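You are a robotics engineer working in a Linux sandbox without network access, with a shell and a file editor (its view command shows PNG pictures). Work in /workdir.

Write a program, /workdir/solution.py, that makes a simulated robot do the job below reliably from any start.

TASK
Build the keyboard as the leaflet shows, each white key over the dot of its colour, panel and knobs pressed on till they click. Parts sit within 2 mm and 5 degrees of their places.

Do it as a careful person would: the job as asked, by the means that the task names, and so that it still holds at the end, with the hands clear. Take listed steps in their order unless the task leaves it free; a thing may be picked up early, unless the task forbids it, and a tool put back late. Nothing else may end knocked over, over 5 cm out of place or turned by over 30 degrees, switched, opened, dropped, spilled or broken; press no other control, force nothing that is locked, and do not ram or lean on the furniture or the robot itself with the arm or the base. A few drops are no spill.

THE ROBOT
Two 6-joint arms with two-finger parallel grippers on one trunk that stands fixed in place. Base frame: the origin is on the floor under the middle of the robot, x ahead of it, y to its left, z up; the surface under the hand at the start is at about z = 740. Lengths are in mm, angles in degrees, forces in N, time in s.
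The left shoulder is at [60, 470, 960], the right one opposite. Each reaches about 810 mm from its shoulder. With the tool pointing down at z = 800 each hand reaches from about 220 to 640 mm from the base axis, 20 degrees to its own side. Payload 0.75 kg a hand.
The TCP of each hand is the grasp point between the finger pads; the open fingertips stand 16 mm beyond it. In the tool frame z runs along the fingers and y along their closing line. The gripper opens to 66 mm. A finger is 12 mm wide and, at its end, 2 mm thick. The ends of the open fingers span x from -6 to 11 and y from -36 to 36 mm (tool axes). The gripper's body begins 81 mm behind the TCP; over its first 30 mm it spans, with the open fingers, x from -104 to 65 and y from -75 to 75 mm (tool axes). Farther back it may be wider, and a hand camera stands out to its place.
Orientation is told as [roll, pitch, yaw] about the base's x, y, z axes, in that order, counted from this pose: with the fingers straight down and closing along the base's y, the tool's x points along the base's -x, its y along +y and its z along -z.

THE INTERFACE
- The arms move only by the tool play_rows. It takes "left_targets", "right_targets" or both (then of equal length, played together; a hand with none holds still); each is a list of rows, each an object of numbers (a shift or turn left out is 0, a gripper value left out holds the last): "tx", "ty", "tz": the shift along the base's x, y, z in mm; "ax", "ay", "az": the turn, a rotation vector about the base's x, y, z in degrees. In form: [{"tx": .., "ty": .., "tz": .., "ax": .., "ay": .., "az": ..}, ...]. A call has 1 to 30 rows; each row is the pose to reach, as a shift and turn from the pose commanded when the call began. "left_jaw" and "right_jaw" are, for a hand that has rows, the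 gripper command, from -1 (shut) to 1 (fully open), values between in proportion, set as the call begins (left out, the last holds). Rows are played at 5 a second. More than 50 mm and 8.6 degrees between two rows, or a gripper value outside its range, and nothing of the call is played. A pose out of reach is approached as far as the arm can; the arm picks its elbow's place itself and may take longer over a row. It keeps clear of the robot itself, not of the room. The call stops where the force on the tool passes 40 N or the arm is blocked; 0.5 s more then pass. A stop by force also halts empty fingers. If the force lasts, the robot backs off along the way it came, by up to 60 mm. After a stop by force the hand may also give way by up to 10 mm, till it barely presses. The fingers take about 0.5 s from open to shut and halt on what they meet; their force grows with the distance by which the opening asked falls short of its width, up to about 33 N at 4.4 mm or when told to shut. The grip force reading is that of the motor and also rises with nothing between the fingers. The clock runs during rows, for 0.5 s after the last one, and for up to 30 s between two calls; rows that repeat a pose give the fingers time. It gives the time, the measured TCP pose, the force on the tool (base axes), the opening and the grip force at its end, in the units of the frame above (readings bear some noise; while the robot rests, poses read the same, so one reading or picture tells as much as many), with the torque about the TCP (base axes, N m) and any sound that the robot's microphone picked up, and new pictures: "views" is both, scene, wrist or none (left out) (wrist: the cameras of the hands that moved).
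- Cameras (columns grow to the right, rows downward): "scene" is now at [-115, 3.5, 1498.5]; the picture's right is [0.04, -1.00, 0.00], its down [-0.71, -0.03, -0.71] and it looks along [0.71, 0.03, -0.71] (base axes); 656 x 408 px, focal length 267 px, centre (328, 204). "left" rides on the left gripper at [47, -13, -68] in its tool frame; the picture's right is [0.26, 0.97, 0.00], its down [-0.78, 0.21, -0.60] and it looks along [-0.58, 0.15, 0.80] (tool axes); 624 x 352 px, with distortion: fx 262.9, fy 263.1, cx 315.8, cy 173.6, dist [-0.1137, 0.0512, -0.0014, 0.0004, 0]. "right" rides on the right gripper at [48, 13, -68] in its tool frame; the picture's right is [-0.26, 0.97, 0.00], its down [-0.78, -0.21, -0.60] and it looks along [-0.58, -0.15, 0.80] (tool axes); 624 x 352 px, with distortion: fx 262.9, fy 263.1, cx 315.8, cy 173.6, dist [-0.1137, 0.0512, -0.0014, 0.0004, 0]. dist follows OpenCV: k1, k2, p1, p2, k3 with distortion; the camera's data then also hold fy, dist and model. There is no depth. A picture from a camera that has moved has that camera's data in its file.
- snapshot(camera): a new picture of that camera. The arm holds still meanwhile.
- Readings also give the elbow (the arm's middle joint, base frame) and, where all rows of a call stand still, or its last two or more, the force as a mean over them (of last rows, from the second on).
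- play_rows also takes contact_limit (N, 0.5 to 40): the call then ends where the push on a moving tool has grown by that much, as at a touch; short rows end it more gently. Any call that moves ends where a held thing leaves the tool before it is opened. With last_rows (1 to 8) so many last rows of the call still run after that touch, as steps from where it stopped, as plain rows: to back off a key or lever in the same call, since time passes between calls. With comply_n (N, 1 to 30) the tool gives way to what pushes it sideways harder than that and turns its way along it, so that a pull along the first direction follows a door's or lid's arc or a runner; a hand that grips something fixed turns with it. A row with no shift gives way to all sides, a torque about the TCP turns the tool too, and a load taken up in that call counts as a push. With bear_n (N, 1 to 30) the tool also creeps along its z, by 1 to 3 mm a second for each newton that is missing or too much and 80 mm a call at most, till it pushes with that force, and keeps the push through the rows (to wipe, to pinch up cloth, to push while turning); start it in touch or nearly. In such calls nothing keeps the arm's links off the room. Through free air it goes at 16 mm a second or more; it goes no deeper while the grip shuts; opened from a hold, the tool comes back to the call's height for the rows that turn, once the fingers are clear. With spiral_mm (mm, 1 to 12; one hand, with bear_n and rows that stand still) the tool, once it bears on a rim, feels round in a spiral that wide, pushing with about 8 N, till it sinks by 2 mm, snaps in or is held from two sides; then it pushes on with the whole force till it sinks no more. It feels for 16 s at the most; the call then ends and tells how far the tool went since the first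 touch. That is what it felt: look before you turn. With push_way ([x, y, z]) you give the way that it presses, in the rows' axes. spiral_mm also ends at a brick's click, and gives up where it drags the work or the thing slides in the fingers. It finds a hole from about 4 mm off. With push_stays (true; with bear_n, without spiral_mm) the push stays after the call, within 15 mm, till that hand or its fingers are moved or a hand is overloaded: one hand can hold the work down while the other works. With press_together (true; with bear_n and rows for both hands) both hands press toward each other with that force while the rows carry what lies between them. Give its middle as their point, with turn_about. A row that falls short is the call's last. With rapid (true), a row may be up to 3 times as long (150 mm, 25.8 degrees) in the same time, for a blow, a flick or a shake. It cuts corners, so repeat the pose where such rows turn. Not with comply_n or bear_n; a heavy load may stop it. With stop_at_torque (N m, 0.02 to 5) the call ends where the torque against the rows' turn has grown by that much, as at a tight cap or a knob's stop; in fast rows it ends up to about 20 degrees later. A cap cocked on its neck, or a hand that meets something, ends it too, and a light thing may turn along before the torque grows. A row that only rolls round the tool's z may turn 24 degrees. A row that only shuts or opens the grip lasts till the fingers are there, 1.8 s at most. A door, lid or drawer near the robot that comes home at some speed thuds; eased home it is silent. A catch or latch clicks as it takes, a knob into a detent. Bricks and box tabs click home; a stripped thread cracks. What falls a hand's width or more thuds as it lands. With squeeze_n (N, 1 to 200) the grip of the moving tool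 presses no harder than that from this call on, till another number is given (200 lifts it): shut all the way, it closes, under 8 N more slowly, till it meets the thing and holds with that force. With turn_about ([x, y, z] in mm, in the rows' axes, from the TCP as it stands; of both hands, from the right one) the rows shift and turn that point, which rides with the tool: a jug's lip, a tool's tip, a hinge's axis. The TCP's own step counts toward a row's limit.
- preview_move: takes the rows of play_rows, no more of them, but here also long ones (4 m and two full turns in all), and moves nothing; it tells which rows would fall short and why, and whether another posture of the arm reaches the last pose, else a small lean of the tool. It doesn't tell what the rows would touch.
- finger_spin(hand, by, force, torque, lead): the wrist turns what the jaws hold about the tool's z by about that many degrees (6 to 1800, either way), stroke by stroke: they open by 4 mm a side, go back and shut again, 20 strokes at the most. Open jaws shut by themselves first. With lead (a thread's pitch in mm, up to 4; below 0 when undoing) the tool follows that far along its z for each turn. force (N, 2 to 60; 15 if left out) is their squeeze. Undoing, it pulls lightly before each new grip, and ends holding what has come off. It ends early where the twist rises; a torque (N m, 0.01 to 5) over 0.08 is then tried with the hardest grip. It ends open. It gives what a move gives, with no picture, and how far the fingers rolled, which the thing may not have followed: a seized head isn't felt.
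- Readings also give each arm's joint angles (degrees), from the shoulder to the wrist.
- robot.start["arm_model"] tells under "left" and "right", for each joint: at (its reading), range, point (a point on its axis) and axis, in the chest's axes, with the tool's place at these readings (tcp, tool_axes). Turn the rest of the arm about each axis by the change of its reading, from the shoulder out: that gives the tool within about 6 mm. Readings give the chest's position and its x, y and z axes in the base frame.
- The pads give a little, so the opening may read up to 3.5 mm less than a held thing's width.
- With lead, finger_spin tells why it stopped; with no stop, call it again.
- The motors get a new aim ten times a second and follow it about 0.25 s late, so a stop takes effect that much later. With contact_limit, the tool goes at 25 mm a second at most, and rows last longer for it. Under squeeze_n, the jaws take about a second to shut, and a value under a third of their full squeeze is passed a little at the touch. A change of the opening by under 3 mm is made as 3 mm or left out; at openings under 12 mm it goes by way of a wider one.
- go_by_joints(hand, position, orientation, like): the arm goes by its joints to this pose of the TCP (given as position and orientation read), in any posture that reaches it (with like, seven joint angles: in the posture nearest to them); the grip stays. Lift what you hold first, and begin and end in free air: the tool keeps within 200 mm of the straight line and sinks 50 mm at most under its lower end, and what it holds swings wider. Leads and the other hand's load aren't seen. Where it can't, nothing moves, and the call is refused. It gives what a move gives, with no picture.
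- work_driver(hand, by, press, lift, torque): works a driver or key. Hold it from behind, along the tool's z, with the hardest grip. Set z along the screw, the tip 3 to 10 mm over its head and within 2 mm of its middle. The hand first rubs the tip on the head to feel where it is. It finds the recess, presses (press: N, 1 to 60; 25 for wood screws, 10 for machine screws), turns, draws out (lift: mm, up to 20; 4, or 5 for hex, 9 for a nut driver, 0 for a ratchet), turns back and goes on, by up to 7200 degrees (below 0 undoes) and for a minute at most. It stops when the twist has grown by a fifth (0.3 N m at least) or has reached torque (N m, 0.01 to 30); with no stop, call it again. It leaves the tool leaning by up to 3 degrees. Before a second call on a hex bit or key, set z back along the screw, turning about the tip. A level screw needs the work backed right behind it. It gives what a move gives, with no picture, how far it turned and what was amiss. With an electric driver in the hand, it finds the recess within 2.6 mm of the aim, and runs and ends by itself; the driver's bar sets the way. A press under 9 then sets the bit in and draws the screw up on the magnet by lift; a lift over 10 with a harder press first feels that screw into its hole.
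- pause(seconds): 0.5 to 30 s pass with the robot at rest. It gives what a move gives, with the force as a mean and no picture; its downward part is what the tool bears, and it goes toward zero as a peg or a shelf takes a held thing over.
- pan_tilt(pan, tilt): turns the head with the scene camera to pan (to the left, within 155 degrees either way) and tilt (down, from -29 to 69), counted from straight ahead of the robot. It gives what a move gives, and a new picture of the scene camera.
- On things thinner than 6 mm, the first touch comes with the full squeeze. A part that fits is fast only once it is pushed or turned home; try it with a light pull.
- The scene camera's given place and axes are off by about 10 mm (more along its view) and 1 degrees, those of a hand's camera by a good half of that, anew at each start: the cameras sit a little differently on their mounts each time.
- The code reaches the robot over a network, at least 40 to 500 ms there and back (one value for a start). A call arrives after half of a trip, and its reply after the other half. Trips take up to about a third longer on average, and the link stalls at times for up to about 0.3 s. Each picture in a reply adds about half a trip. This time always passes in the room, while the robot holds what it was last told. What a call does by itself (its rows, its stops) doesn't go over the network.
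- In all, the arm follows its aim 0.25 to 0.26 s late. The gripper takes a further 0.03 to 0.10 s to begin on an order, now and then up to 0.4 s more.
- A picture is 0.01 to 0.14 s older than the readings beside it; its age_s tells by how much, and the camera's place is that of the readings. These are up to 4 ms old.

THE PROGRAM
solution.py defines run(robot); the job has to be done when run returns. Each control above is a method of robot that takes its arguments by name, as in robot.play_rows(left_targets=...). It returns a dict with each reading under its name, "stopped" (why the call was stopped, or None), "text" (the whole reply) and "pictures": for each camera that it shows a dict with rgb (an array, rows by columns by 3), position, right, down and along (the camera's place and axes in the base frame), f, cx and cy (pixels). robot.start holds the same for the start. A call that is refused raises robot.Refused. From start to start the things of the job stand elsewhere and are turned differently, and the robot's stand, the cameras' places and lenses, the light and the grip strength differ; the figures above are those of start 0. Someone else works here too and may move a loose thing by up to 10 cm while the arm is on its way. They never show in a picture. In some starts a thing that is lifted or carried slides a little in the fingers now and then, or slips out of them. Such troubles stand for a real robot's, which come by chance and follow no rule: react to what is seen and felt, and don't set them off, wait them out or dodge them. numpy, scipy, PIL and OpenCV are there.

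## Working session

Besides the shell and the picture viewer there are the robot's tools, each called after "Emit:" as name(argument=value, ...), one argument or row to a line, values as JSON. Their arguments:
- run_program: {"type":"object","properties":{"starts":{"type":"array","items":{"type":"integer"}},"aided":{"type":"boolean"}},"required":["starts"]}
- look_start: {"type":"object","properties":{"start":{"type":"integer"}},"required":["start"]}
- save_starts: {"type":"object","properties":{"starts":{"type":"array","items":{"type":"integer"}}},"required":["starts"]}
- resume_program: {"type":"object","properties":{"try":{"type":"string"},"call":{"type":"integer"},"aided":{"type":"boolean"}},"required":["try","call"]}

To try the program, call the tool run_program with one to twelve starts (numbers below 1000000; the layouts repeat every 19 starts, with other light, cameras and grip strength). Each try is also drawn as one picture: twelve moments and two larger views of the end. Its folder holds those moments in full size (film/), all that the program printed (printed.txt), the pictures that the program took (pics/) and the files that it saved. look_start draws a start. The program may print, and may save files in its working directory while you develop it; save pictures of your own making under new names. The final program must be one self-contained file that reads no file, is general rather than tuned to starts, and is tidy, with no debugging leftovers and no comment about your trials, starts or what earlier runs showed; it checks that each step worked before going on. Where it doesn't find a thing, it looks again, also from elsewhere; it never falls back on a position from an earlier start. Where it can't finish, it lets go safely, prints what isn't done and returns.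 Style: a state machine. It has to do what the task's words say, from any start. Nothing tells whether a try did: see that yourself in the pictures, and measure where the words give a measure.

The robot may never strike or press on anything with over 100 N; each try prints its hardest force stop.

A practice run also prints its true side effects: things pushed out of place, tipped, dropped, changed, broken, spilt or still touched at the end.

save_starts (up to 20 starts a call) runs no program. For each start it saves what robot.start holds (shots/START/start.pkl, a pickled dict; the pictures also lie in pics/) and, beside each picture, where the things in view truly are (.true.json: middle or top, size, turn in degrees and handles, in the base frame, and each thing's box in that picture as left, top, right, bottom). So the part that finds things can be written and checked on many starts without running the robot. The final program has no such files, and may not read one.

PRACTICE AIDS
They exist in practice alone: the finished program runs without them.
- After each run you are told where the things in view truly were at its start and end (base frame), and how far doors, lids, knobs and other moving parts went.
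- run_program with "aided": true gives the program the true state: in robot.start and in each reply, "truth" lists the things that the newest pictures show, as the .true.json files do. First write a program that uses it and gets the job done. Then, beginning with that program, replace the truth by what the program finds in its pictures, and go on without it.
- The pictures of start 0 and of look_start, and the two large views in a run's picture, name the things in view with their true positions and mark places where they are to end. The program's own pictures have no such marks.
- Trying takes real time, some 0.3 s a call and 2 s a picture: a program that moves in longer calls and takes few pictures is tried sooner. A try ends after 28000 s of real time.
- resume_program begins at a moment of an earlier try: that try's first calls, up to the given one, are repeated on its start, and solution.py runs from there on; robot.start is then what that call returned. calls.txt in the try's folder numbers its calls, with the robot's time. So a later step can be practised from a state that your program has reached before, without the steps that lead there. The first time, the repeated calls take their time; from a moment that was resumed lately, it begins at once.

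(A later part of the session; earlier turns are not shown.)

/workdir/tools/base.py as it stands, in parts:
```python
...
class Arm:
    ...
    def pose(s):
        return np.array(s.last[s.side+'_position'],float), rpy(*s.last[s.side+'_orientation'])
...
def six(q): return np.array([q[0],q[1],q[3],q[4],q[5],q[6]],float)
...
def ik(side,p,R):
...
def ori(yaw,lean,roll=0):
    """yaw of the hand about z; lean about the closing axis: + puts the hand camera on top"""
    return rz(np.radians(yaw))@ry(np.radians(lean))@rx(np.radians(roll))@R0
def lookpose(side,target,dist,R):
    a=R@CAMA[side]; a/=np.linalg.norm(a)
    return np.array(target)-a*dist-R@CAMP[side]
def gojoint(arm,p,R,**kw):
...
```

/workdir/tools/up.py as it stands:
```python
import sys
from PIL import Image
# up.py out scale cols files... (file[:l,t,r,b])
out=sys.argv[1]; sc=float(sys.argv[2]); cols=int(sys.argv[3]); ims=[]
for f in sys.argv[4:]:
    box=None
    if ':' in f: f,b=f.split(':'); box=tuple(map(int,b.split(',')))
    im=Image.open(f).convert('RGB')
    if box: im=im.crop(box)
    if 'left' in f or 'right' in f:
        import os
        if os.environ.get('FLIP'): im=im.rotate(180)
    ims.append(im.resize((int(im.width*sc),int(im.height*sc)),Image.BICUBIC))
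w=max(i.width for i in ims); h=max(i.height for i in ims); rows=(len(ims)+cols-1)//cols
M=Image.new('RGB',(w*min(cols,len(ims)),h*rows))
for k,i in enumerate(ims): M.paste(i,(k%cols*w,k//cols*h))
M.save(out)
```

Emit:
run_program(
  starts=[0,1,2,3],
  aided=true,
)

```text
start 0: the program ran to its end; ended at 69 s after 45 calls; force stops 0; side effects: none; picture: runs/008_start0/film.png
truly, at the start (base frame, mm): red dot piano key middle [355.0, 170.0, 757.0], turned -93.0 degrees; black piano key middle [487.0, 55.0, 762.0], turned -88.0 degrees; orange dot piano key middle [312.0, -494.0, 755.0], turned 165.0 degrees; black piano key middle [487.0, 98.0, 762.0], turned -92.0 degrees; yellow dot piano key middle [583.0, -58.0, 757.0], turned -178.0 degrees; green dot piano key middle [450.0, -325.0, 757.0], turned 174.0 degrees; black piano key middle [356.0, 261.0, 762.0], turned -55.0 degrees; teal dot piano key middle [470.0, 326.0, 748.0], turned -6.0 degrees; black piano key middle [498.0, 225.0, 762.0], turned -110.0 degrees; blue dot piano key middle [438.0, -526.0, 748.0], turned -85.0 degrees; black piano key middle [338.0, 332.0, 753.0], turned 62.0 degrees; purple dot piano key middle [337.0, 104.0, 757.0], turned -85.0 degrees; pink dot piano key middle [355.0, -280.0, 757.0], turned -89.0 degrees; contact strip middle [580.0, -360.0, 761.0], turned -90.0 degrees; modulation wheel middle [495.0, -430.0, 771.0], turned -90.0 degrees; control panel middle [577.0, 140.0, 761.0], turned -90.0 degrees
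truly, at the end (base frame, mm): red dot piano key middle [355.0, 170.0, 757.0], turned -93.0 degrees; black piano key middle [487.0, 55.0, 762.0], turned -88.0 degrees; orange dot piano key middle [312.0, -494.0, 755.0], turned 165.0 degrees; black piano key middle [487.0, 98.0, 762.0], turned -92.0 degrees; yellow dot piano key middle [583.0, -58.0, 757.0], turned -178.0 degrees; green dot piano key middle [450.0, -325.0, 757.0], turned 174.0 degrees; black piano key middle [356.0, 261.0, 762.0], turned -55.0 degrees; teal dot piano key middle [470.0, 326.0, 748.0], turned -6.0 degrees; black piano key middle [498.0, 225.0, 762.0], turned -110.0 degrees; blue dot piano key middle [438.0, -526.0, 748.0], turned -85.0 degrees; black piano key middle [338.0, 332.0, 753.0], turned 62.0 degrees; purple dot piano key middle [337.0, 104.0, 757.0], turned -85.0 degrees; pink dot piano key middle [355.0, -280.0, 757.0], turned -89.0 degrees; contact strip middle [580.0, -360.0, 761.0], turned -90.0 degrees; modulation wheel middle [495.0, -430.0, 771.0], turned -90.0 degrees; control panel middle [577.0, 140.0, 761.0], turned -90.0 degrees

start 1: the program ran to its end; ended at 59 s after 45 calls; force stops 0; side effects: none; picture: runs/008_start1/film.png
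truly, at the start (base frame, mm): red dot piano key middle [476.0, 393.0, 754.0], turned 173.0 degrees; black piano key middle [635.0, -22.0, 762.0], turned -155.0 degrees; orange dot piano key middle [355.0, -190.0, 757.0], turned -66.0 degrees; black piano key middle [537.0, 198.0, 762.0], turned -92.0 degrees; yellow dot piano key middle [335.0, 56.0, 757.0], turned 151.0 degrees; green dot piano key middle [415.0, -309.0, 757.0], turned 52.0 degrees; black piano key middle [537.0, 241.0, 762.0], turned -91.0 degrees; teal dot piano key middle [402.0, 409.0, 753.0], turned 3.0 degrees; black piano key middle [481.0, 294.0, 762.0], turned 94.0 degrees; blue dot piano key middle [526.0, -408.0, 748.0], turned 74.0 degrees; black piano key middle [594.0, 359.0, 762.0], turned -80.0 degrees; purple dot piano key middle [405.0, 215.0, 757.0], turned -87.0 degrees; pink dot piano key middle [383.0, -470.0, 748.0], turned -29.0 degrees; contact strip middle [630.0, -260.0, 761.0], turned -90.0 degrees; modulation wheel middle [545.0, -330.0, 771.0], turned -90.0 degrees; control panel middle [627.0, 240.0, 761.0], turned -90.0 degrees
truly, at the end (base frame, mm): red dot piano key middle [476.0, 393.0, 754.0], turned 173.0 degrees; black piano key middle [635.0, -22.0, 762.0], turned -155.0 degrees; orange dot piano key middle [355.0, -190.0, 757.0], turned -66.0 degrees; black piano key middle [537.0, 198.0, 762.0], turned -92.0 degrees; yellow dot piano key middle [335.0, 56.0, 757.0], turned 151.0 degrees; green dot piano key middle [415.0, -309.0, 757.0], turned 52.0 degrees; black piano key middle [537.0, 241.0, 762.0], turned -91.0 degrees; teal dot piano key middle [402.0, 409.0, 753.0], turned 3.0 degrees; black piano key middle [481.0, 294.0, 762.0], turned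 94.0 degrees; blue dot piano key middle [526.0, -408.0, 748.0], turned 74.0 degrees; black piano key middle [594.0, 359.0, 762.0], turned -80.0 degrees; purple dot piano key middle [405.0, 215.0, 757.0], turned -87.0 degrees; pink dot piano key middle [383.0, -470.0, 748.0], turned -29.0 degrees; contact strip middle [630.0, -260.0, 761.0], turned -90.0 degrees; modulation wheel middle [545.0, -330.0, 771.0], turned -90.0 degrees; control panel middle [627.0, 240.0, 761.0], turned -90.0 degrees

start 2: the program ran to its end; ended at 63 s after 45 calls; force stops 0; side effects: none; picture: runs/008_start2/film.png
truly, at the start (base frame, mm): red dot piano key middle [405.0, 270.0, 757.0], turned -93.0 degrees; black piano key middle [352.0, 68.0, 762.0], turned 144.0 degrees; orange dot piano key middle [405.0, -235.0, 757.0], turned -90.0 degrees; black piano key middle [503.0, 204.0, 762.0], turned -179.0 degrees; yellow dot piano key middle [405.0, 160.0, 757.0], turned -87.0 degrees; green dot piano key middle [435.0, -414.0, 753.0], turned -126.0 degrees; black piano key middle [543.0, 434.0, 753.0], turned 74.0 degrees; teal dot piano key middle [405.0, 325.0, 757.0], turned -93.0 degrees; black piano key middle [570.0, 295.0, 762.0], turned 11.0 degrees; blue dot piano key middle [354.0, -327.0, 757.0], turned -79.0 degrees; black piano key middle [437.0, 392.0, 758.0], turned -22.0 degrees; purple dot piano key middle [405.0, 215.0, 757.0], turned -87.0 degrees; pink dot piano key middle [405.0, -180.0, 757.0], turned -89.0 degrees; contact strip middle [630.0, -260.0, 761.0], turned -90.0 degrees; modulation wheel middle [544.0, -330.0, 771.0], turned -90.0 degrees; control panel middle [627.0, 240.0, 761.0], turned -90.0 degrees
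truly, at the end (base frame, mm): red dot piano key middle [405.0, 270.0, 757.0], turned -93.0 degrees; black piano key middle [352.0, 68.0, 762.0], turned 144.0 degrees; orange dot piano key middle [405.0, -235.0, 757.0], turned -90.0 degrees; black piano key middle [503.0, 204.0, 762.0], turned -179.0 degrees; yellow dot piano key middle [405.0, 160.0, 757.0], turned -87.0 degrees; green dot piano key middle [435.0, -414.0, 753.0], turned -126.0 degrees; black piano key middle [543.0, 434.0, 753.0], turned 74.0 degrees; teal dot piano key middle [405.0, 325.0, 757.0], turned -93.0 degrees; black piano key middle [570.0, 295.0, 762.0], turned 11.0 degrees; blue dot piano key middle [354.0, -327.0, 757.0], turned -79.0 degrees; black piano key middle [437.0, 392.0, 758.0], turned -22.0 degrees; purple dot piano key middle [405.0, 215.0, 757.0], turned -87.0 degrees; pink dot piano key middle [405.0, -180.0, 757.0], turned -89.0 degrees; contact strip middle [630.0, -260.0, 761.0], turned -90.0 degrees; modulation wheel middle [544.0, -330.0, 771.0], turned -90.0 degrees; control panel middle [627.0, 240.0, 761.0], turned -90.0 degrees

start 3: the program ran to its end; ended at 59 s after 45 calls; force stops 0; side effects: none; picture: runs/008_start3/film.png
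truly, at the start (base frame, mm): red dot piano key middle [409.0, 243.0, 757.0], turned 80.0 degrees; black piano key middle [629.0, 21.0, 762.0], turned -32.0 degrees; orange dot piano key middle [405.0, -285.0, 757.0], turned -90.0 degrees; black piano key middle [537.0, 148.0, 762.0], turned -92.0 degrees; yellow dot piano key middle [330.0, 59.0, 757.0], turned 36.0 degrees; green dot piano key middle [505.0, -457.0, 748.0], turned 78.0 degrees; black piano key middle [537.0, 191.0, 762.0], turned -91.0 degrees; teal dot piano key middle [424.0, 336.0, 754.0], turned 142.0 degrees; black piano key middle [561.0, 253.0, 762.0], turned -176.0 degrees; blue dot piano key middle [348.0, -412.0, 757.0], turned -86.0 degrees; black piano key middle [575.0, 358.0, 753.0], turned 164.0 degrees; purple dot piano key middle [405.0, 165.0, 757.0], turned -87.0 degrees; pink dot piano key middle [405.0, -230.0, 757.0], turned -89.0 degrees; contact strip middle [630.0, -310.0, 761.0], turned -90.0 degrees; modulation wheel middle [544.0, -380.0, 771.0], turned -90.0 degrees; control panel middle [627.0, 190.0, 761.0], turned -90.0 degrees
truly, at the end (base frame, mm): red dot piano key middle [409.0, 243.0, 757.0], turned 80.0 degrees; black piano key middle [629.0, 21.0, 762.0], turned -32.0 degrees; orange dot piano key middle [405.0, -285.0, 757.0], turned -90.0 degrees; black piano key middle [537.0, 148.0, 762.0], turned -92.0 degrees; yellow dot piano key middle [330.0, 59.0, 757.0], turned 36.0 degrees; green dot piano key middle [505.0, -457.0, 748.0], turned 78.0 degrees; black piano key middle [537.0, 191.0, 762.0], turned -91.0 degrees; teal dot piano key middle [424.0, 336.0, 754.0], turned 142.0 degrees; black piano key middle [561.0, 253.0, 762.0], turned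 -176.0 degrees; blue dot piano key middle [348.0, -412.0, 757.0], turned -86.0 degrees; black piano key middle [575.0, 358.0, 753.0], turned 164.0 degrees; purple dot piano key middle [405.0, 165.0, 757.0], turned -87.0 degrees; pink dot piano key middle [405.0, -230.0, 757.0], turned -89.0 degrees; contact strip middle [630.0, -310.0, 761.0], turned -90.0 degrees; modulation wheel middle [544.0, -380.0, 771.0], turned -90.0 degrees; control panel middle [627.0, 190.0, 761.0], turned -90.0 degrees
```

```bash
cd /workdir; ls runs; cat > tools/t.py <<'E'
import sys,glob; sys.path.insert(0,'tools')
from base import *
np.set_printoptions(linewidth=220,suppress=True,precision=2)
for f in sorted(glob.glob('runs/0*/log.pkl'))[-4:][:2]:
  q0,log=pickle.load(open(f,'rb')); print(f,q0)
  for s in ('right','left')[:2 if 'start0' in f else 1]:
    for j in range(6):
        print(j,'cmd ',' '.join('%4.1f'%(x[1][j]) for x in log)); print(j,'err ',' '.join('%4.1f'%(six(x[2][s+'_joint angles'])[j]-q0[s][j]-x[1][j]) for x in log))
  print([x[2]['t'] for x in log])
E
python3 tools/t.py
```

```text
002_start1
003_start0
004_start0
005_start13
006_start0
007_start0
008_start0
008_start1
008_start2
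008_start3
runs/008_start0/log.pkl {'right': array([  41.47,   23.34,  105.48,  -45.85,   31.97, -102.94]), 'left': array([  41.47,   23.34,  105.48,  -45.85,   31.97, -102.94])}
0 cmd   0.6  1.2  1.8  2.4  2.1  1.8  1.5  1.2  0.9  0.6  0.3  0.0 -0.3 -0.6 -0.9 -1.2 -1.8 -2.4 -2.1 -1.8 -1.5 -1.2 -0.9 -0.6 -0.3  0.0  0.3  0.6  0.9  1.2  1.2  1.2  1.2  1.2  1.2  1.2 -1.2 -1.2 -1.2 -1.2 -1.2
0 err  -0.1 -0.1 -0.3 -0.4 -0.1  0.0  0.0  0.0 -0.2  0.0  0.2  0.1  0.1  0.2  0.1  0.0  0.0  0.0 -0.2 -0.1  0.0  0.0  0.0  0.0 -0.1 -0.1 -0.2 -0.2 -0.3 -0.3 -0.1 -0.1 -0.1 -0.1 -0.1 -0.1  0.1  0.1  0.1  0.1  0.0
1 cmd  -0.6 -1.2 -1.8 -2.4 -2.1 -1.8 -1.5 -1.2 -0.9 -0.6 -0.3 -0.0  0.3  0.6  0.9  1.2  1.8  2.4  2.1  1.8  1.5  1.2  0.9  0.6  0.3 -0.0 -0.3 -0.6 -0.9 -1.2 -1.2 -1.2 -1.2 -1.2 -1.2 -1.2  1.2  1.2  1.2  1.2  1.2
1 err   0.5  1.1  1.7  1.8  1.4  1.1  0.8  0.5  0.2 -0.1 -0.2 -0.2 -0.1 -0.1 -0.2 -0.1 -0.1 -0.1  0.2  0.5  0.8  1.1  1.4  1.7  1.9  2.2  2.1  2.0  2.0  1.9  1.9  1.9  1.9  1.8  1.7  1.6 -0.2 -0.2 -0.1 -0.1 -0.1
2 cmd   1.0  2.0  3.0  4.0  3.5  3.0  2.5  2.0  1.5  1.0  0.5  0.0 -0.5 -1.0 -1.5 -2.0 -3.0 -4.0 -3.5 -3.0 -2.5 -2.0 -1.5 -1.0 -0.5  0.0  0.5  1.0  1.5  2.0  2.0  2.0  2.0  2.0  2.0  2.0 -2.0 -2.0 -2.0 -2.0 -2.0
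2 err  -1.5 -1.8 -1.5 -1.6 -1.1 -0.6 -0.5 -0.5 -0.5 -0.6 -0.6 -0.6 -0.6 -0.6 -0.4 -0.5 -0.5 -0.4 -1.0 -1.4 -1.4 -1.6 -1.4 -1.5 -1.6 -1.6 -1.5 -1.5 -1.6 -1.6 -1.6 -1.6 -1.5 -1.4 -1.4 -1.3 -0.5 -0.6 -0.7 -0.7 -0.9
3 cmd   1.2  2.4  3.6  4.8  4.2  3.6  3.0  2.4  1.8  1.2  0.6  0.0 -0.6 -1.2 -1.8 -2.4 -3.6 -4.8 -4.2 -3.6 -3.0 -2.4 -1.8 -1.2 -0.6  0.0  0.6  1.2  1.8  2.4  2.4  2.4  2.4  2.4  2.4  2.4 -2.4 -2.4 -2.4 -2.4 -2.4
3 err   3.0  3.6  3.9  4.3  4.1  3.9  3.4  3.9  3.5  3.7  3.7  3.6  3.5  3.5  3.5  3.3  3.3  2.8  2.7  2.8  2.6  2.8  2.5  2.6  3.1  2.9  3.2  3.3  3.5  3.5  3.5  3.5  3.5  3.5  3.5  3.5  3.2  3.1  3.1  3.1  3.1
4 cmd  -1.2 -2.4 -3.6 -4.8 -4.2 -3.6 -3.0 -2.4 -1.8 -1.2 -0.6 -0.0  0.6  1.2  1.8  2.4  3.6  4.8  4.2  3.6  3.0  2.4  1.8  1.2  0.6 -0.0 -0.6 -1.2 -1.8 -2.4 -2.4 -2.4 -2.4 -2.4 -2.4 -2.4  2.4  2.4  2.4  2.4  2.4
4 err   2.4  2.9  2.6  2.7  2.2  1.9  1.7  2.0  1.8  2.0  2.2  2.1  1.9  2.0  1.8  1.7  1.8  1.8  2.4  2.5  2.5  2.6  2.4  2.6  2.4  2.5  2.3  2.5  2.6  2.7  2.7  2.7  2.7  2.7  2.6  2.6  1.6  1.6  1.6  1.7  1.7
5 cmd   1.2  2.4  3.6  4.8  4.2  3.6  3.0  2.4  1.8  1.2  0.6  0.0 -0.6 -1.2 -1.8 -2.4 -3.6 -4.8 -4.2 -3.6 -3.0 -2.4 -1.8 -1.2 -0.6  0.0  0.6  1.2  1.8  2.4  2.4  2.4  2.4  2.4  2.4  2.4 -2.4 -2.4 -2.4 -2.4 -2.4
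5 err  -3.5 -4.0 -4.2 -4.7 -4.1 -4.0 -3.3 -3.5 -3.6 -3.5 -3.2 -3.5 -3.1 -3.5 -3.3 -3.1 -2.9 -2.7 -3.1 -3.3 -2.6 -2.8 -2.7 -2.9 -3.1 -3.1 -3.5 -3.8 -3.8 -3.9 -3.9 -3.9 -3.9 -3.9 -3.9 -3.9 -2.9 -2.9 -2.9 -2.9 -2.9
0 cmd   0.6  1.2  1.8  2.4  2.1  1.8  1.5  1.2  0.9  0.6  0.3  0.0 -0.3 -0.6 -0.9 -1.2 -1.8 -2.4 -2.1 -1.8 -1.5 -1.2 -0.9 -0.6 -0.3  0.0  0.3  0.6  0.9  1.2  1.2  1.2  1.2  1.2  1.2  1.2 -1.2 -1.2 -1.2 -1.2 -1.2
0 err   0.2  0.0  0.0  0.1  0.3  0.5  0.3  0.2  0.2  0.3  0.3  0.3  0.2  0.4  0.4  0.3  0.4  0.2  0.0  0.0  0.0  0.0  0.0 -0.1 -0.1  0.0  0.0 -0.1  0.0 -0.1 -0.1 -0.1 -0.1  0.0  0.0  0.0  0.4  0.3  0.3  0.3  0.3
1 cmd  -0.6 -1.2 -1.8 -2.4 -2.1 -1.8 -1.5 -1.2 -0.9 -0.6 -0.3 -0.0  0.3  0.6  0.9  1.2  1.8  2.4  2.1  1.8  1.5  1.2  0.9  0.6  0.3 -0.0 -0.3 -0.6 -0.9 -1.2 -1.2 -1.2 -1.2 -1.2 -1.2 -1.2  1.2  1.2  1.2  1.2  1.2
1 err   0.3  0.9  1.5  1.6  1.3  0.9  0.6  0.3 -0.0 -0.2 -0.4 -0.3 -0.3 -0.4 -0.3 -0.3 -0.3 -0.3 -0.0  0.3  0.6  0.9  1.2  1.5  1.7  1.8  1.6  1.6  1.6  1.5  1.5  1.4  1.4  1.3  1.2  1.1 -0.1 -0.0 -0.0 -0.0 -0.0
2 cmd   1.0  2.0  3.0  4.0  3.5  3.0  2.5  2.0  1.5  1.0  0.5  0.0 -0.5 -1.0 -1.5 -2.0 -3.0 -4.0 -3.5 -3.0 -2.5 -2.0 -1.5 -1.0 -0.5  0.0  0.5  1.0  1.5  2.0  2.0  2.0  2.0  2.0  2.0  2.0 -2.0 -2.0 -2.0 -2.0 -2.0
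2 err  -1.7 -1.8 -1.6 -1.8 -1.2 -0.9 -0.8 -1.1 -0.8 -0.7 -0.7 -0.9 -0.8 -0.5 -0.7 -0.8 -0.7 -0.7 -1.2 -1.6 -1.6 -1.6 -1.6 -1.6 -1.7 -1.8 -1.5 -1.8 -1.6 -1.7 -1.6 -1.6 -1.5 -1.4 -1.4 -1.3 -1.1 -1.1 -1.2 -1.2 -1.3
3 cmd   1.2  2.4  3.6  4.8  4.2  3.6  3.0  2.4  1.8  1.2  0.6  0.0 -0.6 -1.2 -1.8 -2.4 -3.6 -4.8 -4.2 -3.6 -3.0 -2.4 -1.8 -1.2 -0.6  0.0  0.6  1.2  1.8  2.4  2.4  2.4  2.4  2.4  2.4  2.4 -2.4 -2.4 -2.4 -2.4 -2.4
3 err   2.9  3.3  3.7  3.2  3.8  3.5  3.6  4.2  3.5  3.3  3.7  3.7  3.8  2.9  3.3  3.7  3.1  2.9  2.6  2.7  2.8  3.1  2.7  2.8  3.2  3.1  2.8  3.5  2.9  3.7  3.7  3.7  3.7  3.7  3.7  3.7  3.3  3.2  3.1  3.1  3.1
4 cmd  -1.2 -2.4 -3.6 -4.8 -4.2 -3.6 -3.0 -2.4 -1.8 -1.2 -0.6 -0.0  0.6  1.2  1.8  2.4  3.6  4.8  4.2  3.6  3.0  2.4  1.8  1.2  0.6 -0.0 -0.6 -1.2 -1.8 -2.4 -2.4 -2.4 -2.4 -2.4 -2.4 -2.4  2.4  2.4  2.4  2.4  2.4
4 err   3.3  3.4  3.2  3.4  2.9  2.9  2.7  3.0  2.6  2.6  2.4  2.8  2.5  2.4  2.5  2.6  2.4  2.3  3.0  2.9  2.9  3.1  3.0  3.0  3.2  3.3  2.9  3.3  3.3  3.1  3.0  2.9  2.9  2.9  2.9  2.8  2.7  2.7  2.7  2.7  2.8
5 cmd   1.2  2.4  3.6  4.8  4.2  3.6  3.0  2.4  1.8  1.2  0.6  0.0 -0.6 -1.2 -1.8 -2.4 -3.6 -4.8 -4.2 -3.6 -3.0 -2.4 -1.8 -1.2 -0.6  0.0  0.6  1.2  1.8  2.4  2.4  2.4  2.4  2.4  2.4  2.4 -2.4 -2.4 -2.4 -2.4 -2.4
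5 err  -3.0 -3.9 -3.9 -3.5 -3.9 -3.4 -3.4 -4.0 -3.6 -3.5 -3.4 -3.5 -3.7 -2.9 -3.0 -3.3 -2.9 -2.6 -3.2 -3.1 -3.1 -3.4 -3.4 -3.5 -3.7 -3.4 -3.0 -3.8 -3.3 -4.1 -4.1 -4.1 -4.1 -4.1 -4.1 -4.1 -3.2 -3.2 -3.2 -3.2 -3.2
[15.5, 16.5, 17.4, 18.4, 19.7, 20.8, 21.9, 22.9, 24.0, 25.1, 26.1, 27.1, 28.2, 29.2, 30.3, 31.5, 32.5, 33.6, 34.6, 35.7, 36.8, 37.9, 39.0, 40.0, 41.3, 42.3, 43.3, 44.3, 45.4, 46.5, 47.5, 48.4, 49.5, 53.3, 57.1, 60.9, 62.4, 63.5, 64.4, 65.4, 69.2]
runs/008_start1/log.pkl {'right': array([  41.47,   23.34,  105.48,  -45.85,   31.97, -102.94]), 'left': array([  41.47,   23.34,  105.48,  -45.85,   31.97, -102.94])}
0 cmd   0.6  1.2  1.8  2.4  2.1  1.8  1.5  1.2  0.9  0.6  0.3  0.0 -0.3 -0.6 -0.9 -1.2 -1.8 -2.4 -2.1 -1.8 -1.5 -1.2 -0.9 -0.6 -0.3  0.0  0.3  0.6  0.9  1.2  1.2  1.2  1.2  1.2  1.2  1.2 -1.2 -1.2 -1.2 -1.2 -1.2
0 err  -0.1 -0.1  0.0  0.0  0.1  0.2  0.3  0.2  0.2  0.2  0.2  0.2  0.0  0.1  0.2  0.2  0.1  0.2 -0.1 -0.1  0.0  0.0  0.0  0.0 -0.2  0.0 -0.1  0.0 -0.2 -0.1  0.0  0.0  0.0  0.0  0.0  0.0  0.4  0.3  0.3  0.3  0.3
1 cmd  -0.6 -1.2 -1.8 -2.4 -2.1 -1.8 -1.5 -1.2 -0.9 -0.6 -0.3 -0.0  0.3  0.6  0.9  1.2  1.8  2.4  2.1  1.8  1.5  1.2  0.9  0.6  0.3 -0.0 -0.3 -0.6 -0.9 -1.2 -1.2 -1.2 -1.2 -1.2 -1.2 -1.2  1.2  1.2  1.2  1.2  1.2
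1 err   0.3  0.9  1.5  1.7  1.4  1.1  0.8  0.5  0.2 -0.1 -0.3 -0.3 -0.3 -0.3 -0.5 -0.3 -0.2 -0.2  0.2  0.5  0.7  1.0  1.3  1.6  1.8  1.9  1.7  1.7  1.6  1.6  1.5  1.5  1.5  1.4  1.3  1.2 -0.4 -0.4 -0.4 -0.4 -0.3
2 cmd   1.0  2.0  3.0  4.0  3.5  3.0  2.5  2.0  1.5  1.0  0.5  0.0 -0.5 -1.0 -1.5 -2.0 -3.0 -4.0 -3.5 -3.0 -2.5 -2.0 -1.5 -1.0 -0.5  0.0  0.5  1.0  1.5  2.0  2.0  2.0  2.0  2.0  2.0  2.0 -2.0 -2.0 -2.0 -2.0 -2.0
2 err  -1.2 -1.3 -1.3 -1.3 -0.8 -0.3 -0.2 -0.1 -0.3 -0.3 -0.1 -0.4 -0.3 -0.4 -0.1 -0.3 -0.3 -0.4 -0.9 -1.3 -1.3 -1.1 -1.2 -1.3 -1.4 -1.3 -1.3 -1.4 -1.2 -1.1 -1.0 -1.0 -1.0 -0.8 -0.8 -0.7 -0.3 -0.4 -0.5 -0.5 -0.6
3 cmd   1.2  2.4  3.6  4.8  4.2  3.6  3.0  2.4  1.8  1.2  0.6  0.0 -0.6 -1.2 -1.8 -2.4 -3.6 -4.8 -4.2 -3.6 -3.0 -2.4 -1.8 -1.2 -0.6  0.0  0.6  1.2  1.8  2.4  2.4  2.4  2.4  2.4  2.4  2.4 -2.4 -2.4 -2.4 -2.4 -2.4
3 err   2.6  2.8  2.4  2.9  3.1  3.1  3.0  2.8  3.2  3.1  2.6  3.1  3.1  3.4  2.6  2.9  2.7  2.6  2.4  2.4  2.1  2.3  2.2  2.4  2.8  2.3  2.9  2.7  3.1  2.7  2.7  2.7  2.7  2.7  2.6  2.6  3.0  2.9  2.9  2.9  2.8
4 cmd  -1.2 -2.4 -3.6 -4.8 -4.2 -3.6 -3.0 -2.4 -1.8 -1.2 -0.6 -0.0  0.6  1.2  1.8  2.4  3.6  4.8  4.2  3.6  3.0  2.4  1.8  1.2  0.6 -0.0 -0.6 -1.2 -1.8 -2.4 -2.4 -2.4 -2.4 -2.4 -2.4 -2.4  2.4  2.4  2.4  2.4  2.4
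4 err   2.5  2.6  2.6  2.7  2.2  2.0  2.0  2.0  2.1  1.9  1.7  2.2  2.1  2.3  2.0  2.0  1.8  1.8  2.4  2.3  2.3  2.3  2.3  2.6  2.6  2.6  2.6  2.8  2.4  2.4  2.4  2.4  2.4  2.3  2.3  2.3  2.3  2.3  2.4  2.4  2.4
5 cmd   1.2  2.4  3.6  4.8  4.2  3.6  3.0  2.4  1.8  1.2  0.6  0.0 -0.6 -1.2 -1.8 -2.4 -3.6 -4.8 -4.2 -3.6 -3.0 -2.4 -1.8 -1.2 -0.6  0.0  0.6  1.2  1.8  2.4  2.4  2.4  2.4  2.4  2.4  2.4 -2.4 -2.4 -2.4 -2.4 -2.4
5 err  -3.1 -3.1 -2.7 -3.1 -3.1 -3.0 -2.7 -2.6 -3.2 -2.7 -2.5 -2.6 -3.2 -3.1 -2.4 -2.5 -2.4 -2.3 -2.9 -2.8 -2.5 -2.5 -2.4 -2.7 -3.0 -2.5 -3.1 -3.1 -3.3 -2.8 -2.8 -2.8 -2.8 -2.8 -2.8 -2.8 -2.4 -2.4 -2.4 -2.4 -2.5
[14.2, 15.0, 15.8, 16.6, 17.5, 18.4, 19.2, 20.1, 20.9, 21.7, 22.5, 23.4, 24.4, 25.2, 26.3, 27.1, 28.0, 28.8, 29.7, 30.5, 31.4, 32.3, 33.2, 34.0, 34.8, 35.5, 36.4, 37.1, 37.9, 38.7, 39.5, 40.3, 41.1, 44.7, 48.3, 51.9, 53.2, 54.0, 54.8, 55.6, 59.2]
```

```bash
cd /workdir
cat tools/base.py > solution.py; cat >> solution.py <<'E'
def run(robot):
    L=Arm(robot,'left'); Rr=Arm(robot,'right'); log=[]
    try:
        gojoint(L,np.array([420,470,830.]),ori(-30,30)); gojoint(Rr,np.array([470,-600,830.]),ori(0,30))
        for j in (1,.55,.1,-.33,-.6,-1):
            r=robot.play_rows(left_targets=[{}]*4,right_targets=[{}]*4,left_jaw=j,right_jaw=j,views='wrist'); log.append(r); print(j,r['left_width'],r['right_width'],r['left_finger_force'])
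        if abs(robot.start['left_position'][0]-338)<1:
            gojoint(L,np.array([400,400,1000.]),ori(0,0),left_jaw=1); gojoint(Rr,np.array([400,-300,1000.]),ori(0,0),right_jaw=-.33)
            R=ori(-90,-50)
            gojoint(L,lookpose('left',[400,-130,1075],280,R),R)
            for o in (0,45,90,135,180):
                gojoint(Rr,np.array([400,-130,1000.]),ori(o,0))
                r=robot.play_rows(left_targets=[{}],views='both'); log.append(r)
    finally:
        pickle.dump(log,open('log.pkl','wb'))
E
python3 - <<'E'
import sys; sys.path.insert(0,'tools')
from base import *
R=ori(-90,-50);p=lookpose('left',[400,-130,1075],280,R);print(p,R[:,2],ik('left',p,R),ik('left',[420,470,830.],ori(-30,30)),ik('right',[470,-600,830.],ori(0,30)),ik('right',[400,-130,1000.],ori(0,0)))
E
```

```text
[ 370.97688093   63.83253909 1086.88411561] [ 4.69066938e-17 -7.66044443e-01 -6.42787610e-01] [ 39.15148481   8.32845709  87.966977    45.39701077  56.54869875
 -67.49279272] [  6.38036411  31.87218994  95.0315146  -11.69725924  81.15882346
 -18.91960477] [-14.30431202  44.94045577  70.10998899  -7.11490033  94.14238784
 -12.9686256 ] [45.         24.94209906 66.39839914  0.         88.65950179 45.        ]
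```

Emit:
run_program(
  starts=[0],
  aided=true,
)

```text
start 0: the program ran to its end; ended at 47 s after 21 calls; force stops 0; side effects: none; picture: runs/009_start0/film.png
truly, at the start (base frame, mm): red dot piano key middle [355.0, 170.0, 757.0], turned -93.0 degrees; black piano key middle [487.0, 55.0, 762.0], turned -88.0 degrees; orange dot piano key middle [312.0, -494.0, 755.0], turned 165.0 degrees; black piano key middle [487.0, 98.0, 762.0], turned -92.0 degrees; yellow dot piano key middle [583.0, -58.0, 757.0], turned -178.0 degrees; green dot piano key middle [450.0, -325.0, 757.0], turned 174.0 degrees; black piano key middle [356.0, 261.0, 762.0], turned -55.0 degrees; teal dot piano key middle [470.0, 326.0, 748.0], turned -6.0 degrees; black piano key middle [498.0, 225.0, 762.0], turned -110.0 degrees; blue dot piano key middle [438.0, -526.0, 748.0], turned -85.0 degrees; black piano key middle [338.0, 332.0, 753.0], turned 62.0 degrees; purple dot piano key middle [337.0, 104.0, 757.0], turned -85.0 degrees; pink dot piano key middle [355.0, -280.0, 757.0], turned -89.0 degrees; contact strip middle [580.0, -360.0, 761.0], turned -90.0 degrees; modulation wheel middle [495.0, -430.0, 771.0], turned -90.0 degrees; control panel middle [577.0, 140.0, 761.0], turned -90.0 degrees
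truly, at the end (base frame, mm): red dot piano key middle [355.0, 170.0, 757.0], turned -93.0 degrees; black piano key middle [487.0, 55.0, 762.0], turned -88.0 degrees; orange dot piano key middle [312.0, -494.0, 755.0], turned 165.0 degrees; black piano key middle [487.0, 98.0, 762.0], turned -92.0 degrees; yellow dot piano key middle [583.0, -58.0, 757.0], turned -178.0 degrees; green dot piano key middle [450.0, -325.0, 757.0], turned 174.0 degrees; black piano key middle [356.0, 261.0, 762.0], turned -55.0 degrees; teal dot piano key middle [470.0, 326.0, 748.0], turned -6.0 degrees; black piano key middle [498.0, 225.0, 762.0], turned -110.0 degrees; blue dot piano key middle [438.0, -526.0, 748.0], turned -85.0 degrees; black piano key middle [338.0, 332.0, 753.0], turned 62.0 degrees; purple dot piano key middle [337.0, 104.0, 757.0], turned -85.0 degrees; pink dot piano key middle [355.0, -280.0, 757.0], turned -89.0 degrees; contact strip middle [580.0, -360.0, 761.0], turned -90.0 degrees; modulation wheel middle [495.0, -430.0, 771.0], turned -90.0 degrees; control panel middle [577.0, 140.0, 761.0], turned -90.0 degrees
1 65.9 65.9 0.0
0.55 50.9 50.9 0.1
0.1 35.9 35.9 0.1
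-0.33 22.0 22.0 0.0
-0.6 12.9 12.9 0.0
-1 0.0 0.0 26.1
```

```bash
cd /workdir; cat runs/009_start0/printed.txt; python3 - <<'E'
import pickle,cv2,numpy as np
L=pickle.load(open('/workdir/runs/009_start0/log.pkl','rb'))
for i,r in enumerate(L):
    for c,p in r['pictures'].items(): cv2.imwrite(f'/workdir/v/r9_{c}{i:02d}.png',((p['rgb'][...,::-1]/255.)**.6*255).astype(np.uint8))
E
python3 tools/up.py v/a.png 1.4 2 v/r9_right0[0-5].png v/r9_left00.png v/r9_left04.png; python3 tools/up.py v/b.png 1.4 2 v/r9_left0[6-9].png v/r9_left10.png v/r9_scene08.png:250,30,562,206
```

```text
1 65.9 65.9 0.0
0.55 50.9 50.9 0.1
0.1 35.9 35.9 0.1
-0.33 22.0 22.0 0.0
-0.6 12.9 12.9 0.0
-1 0.0 0.0 26.1
```

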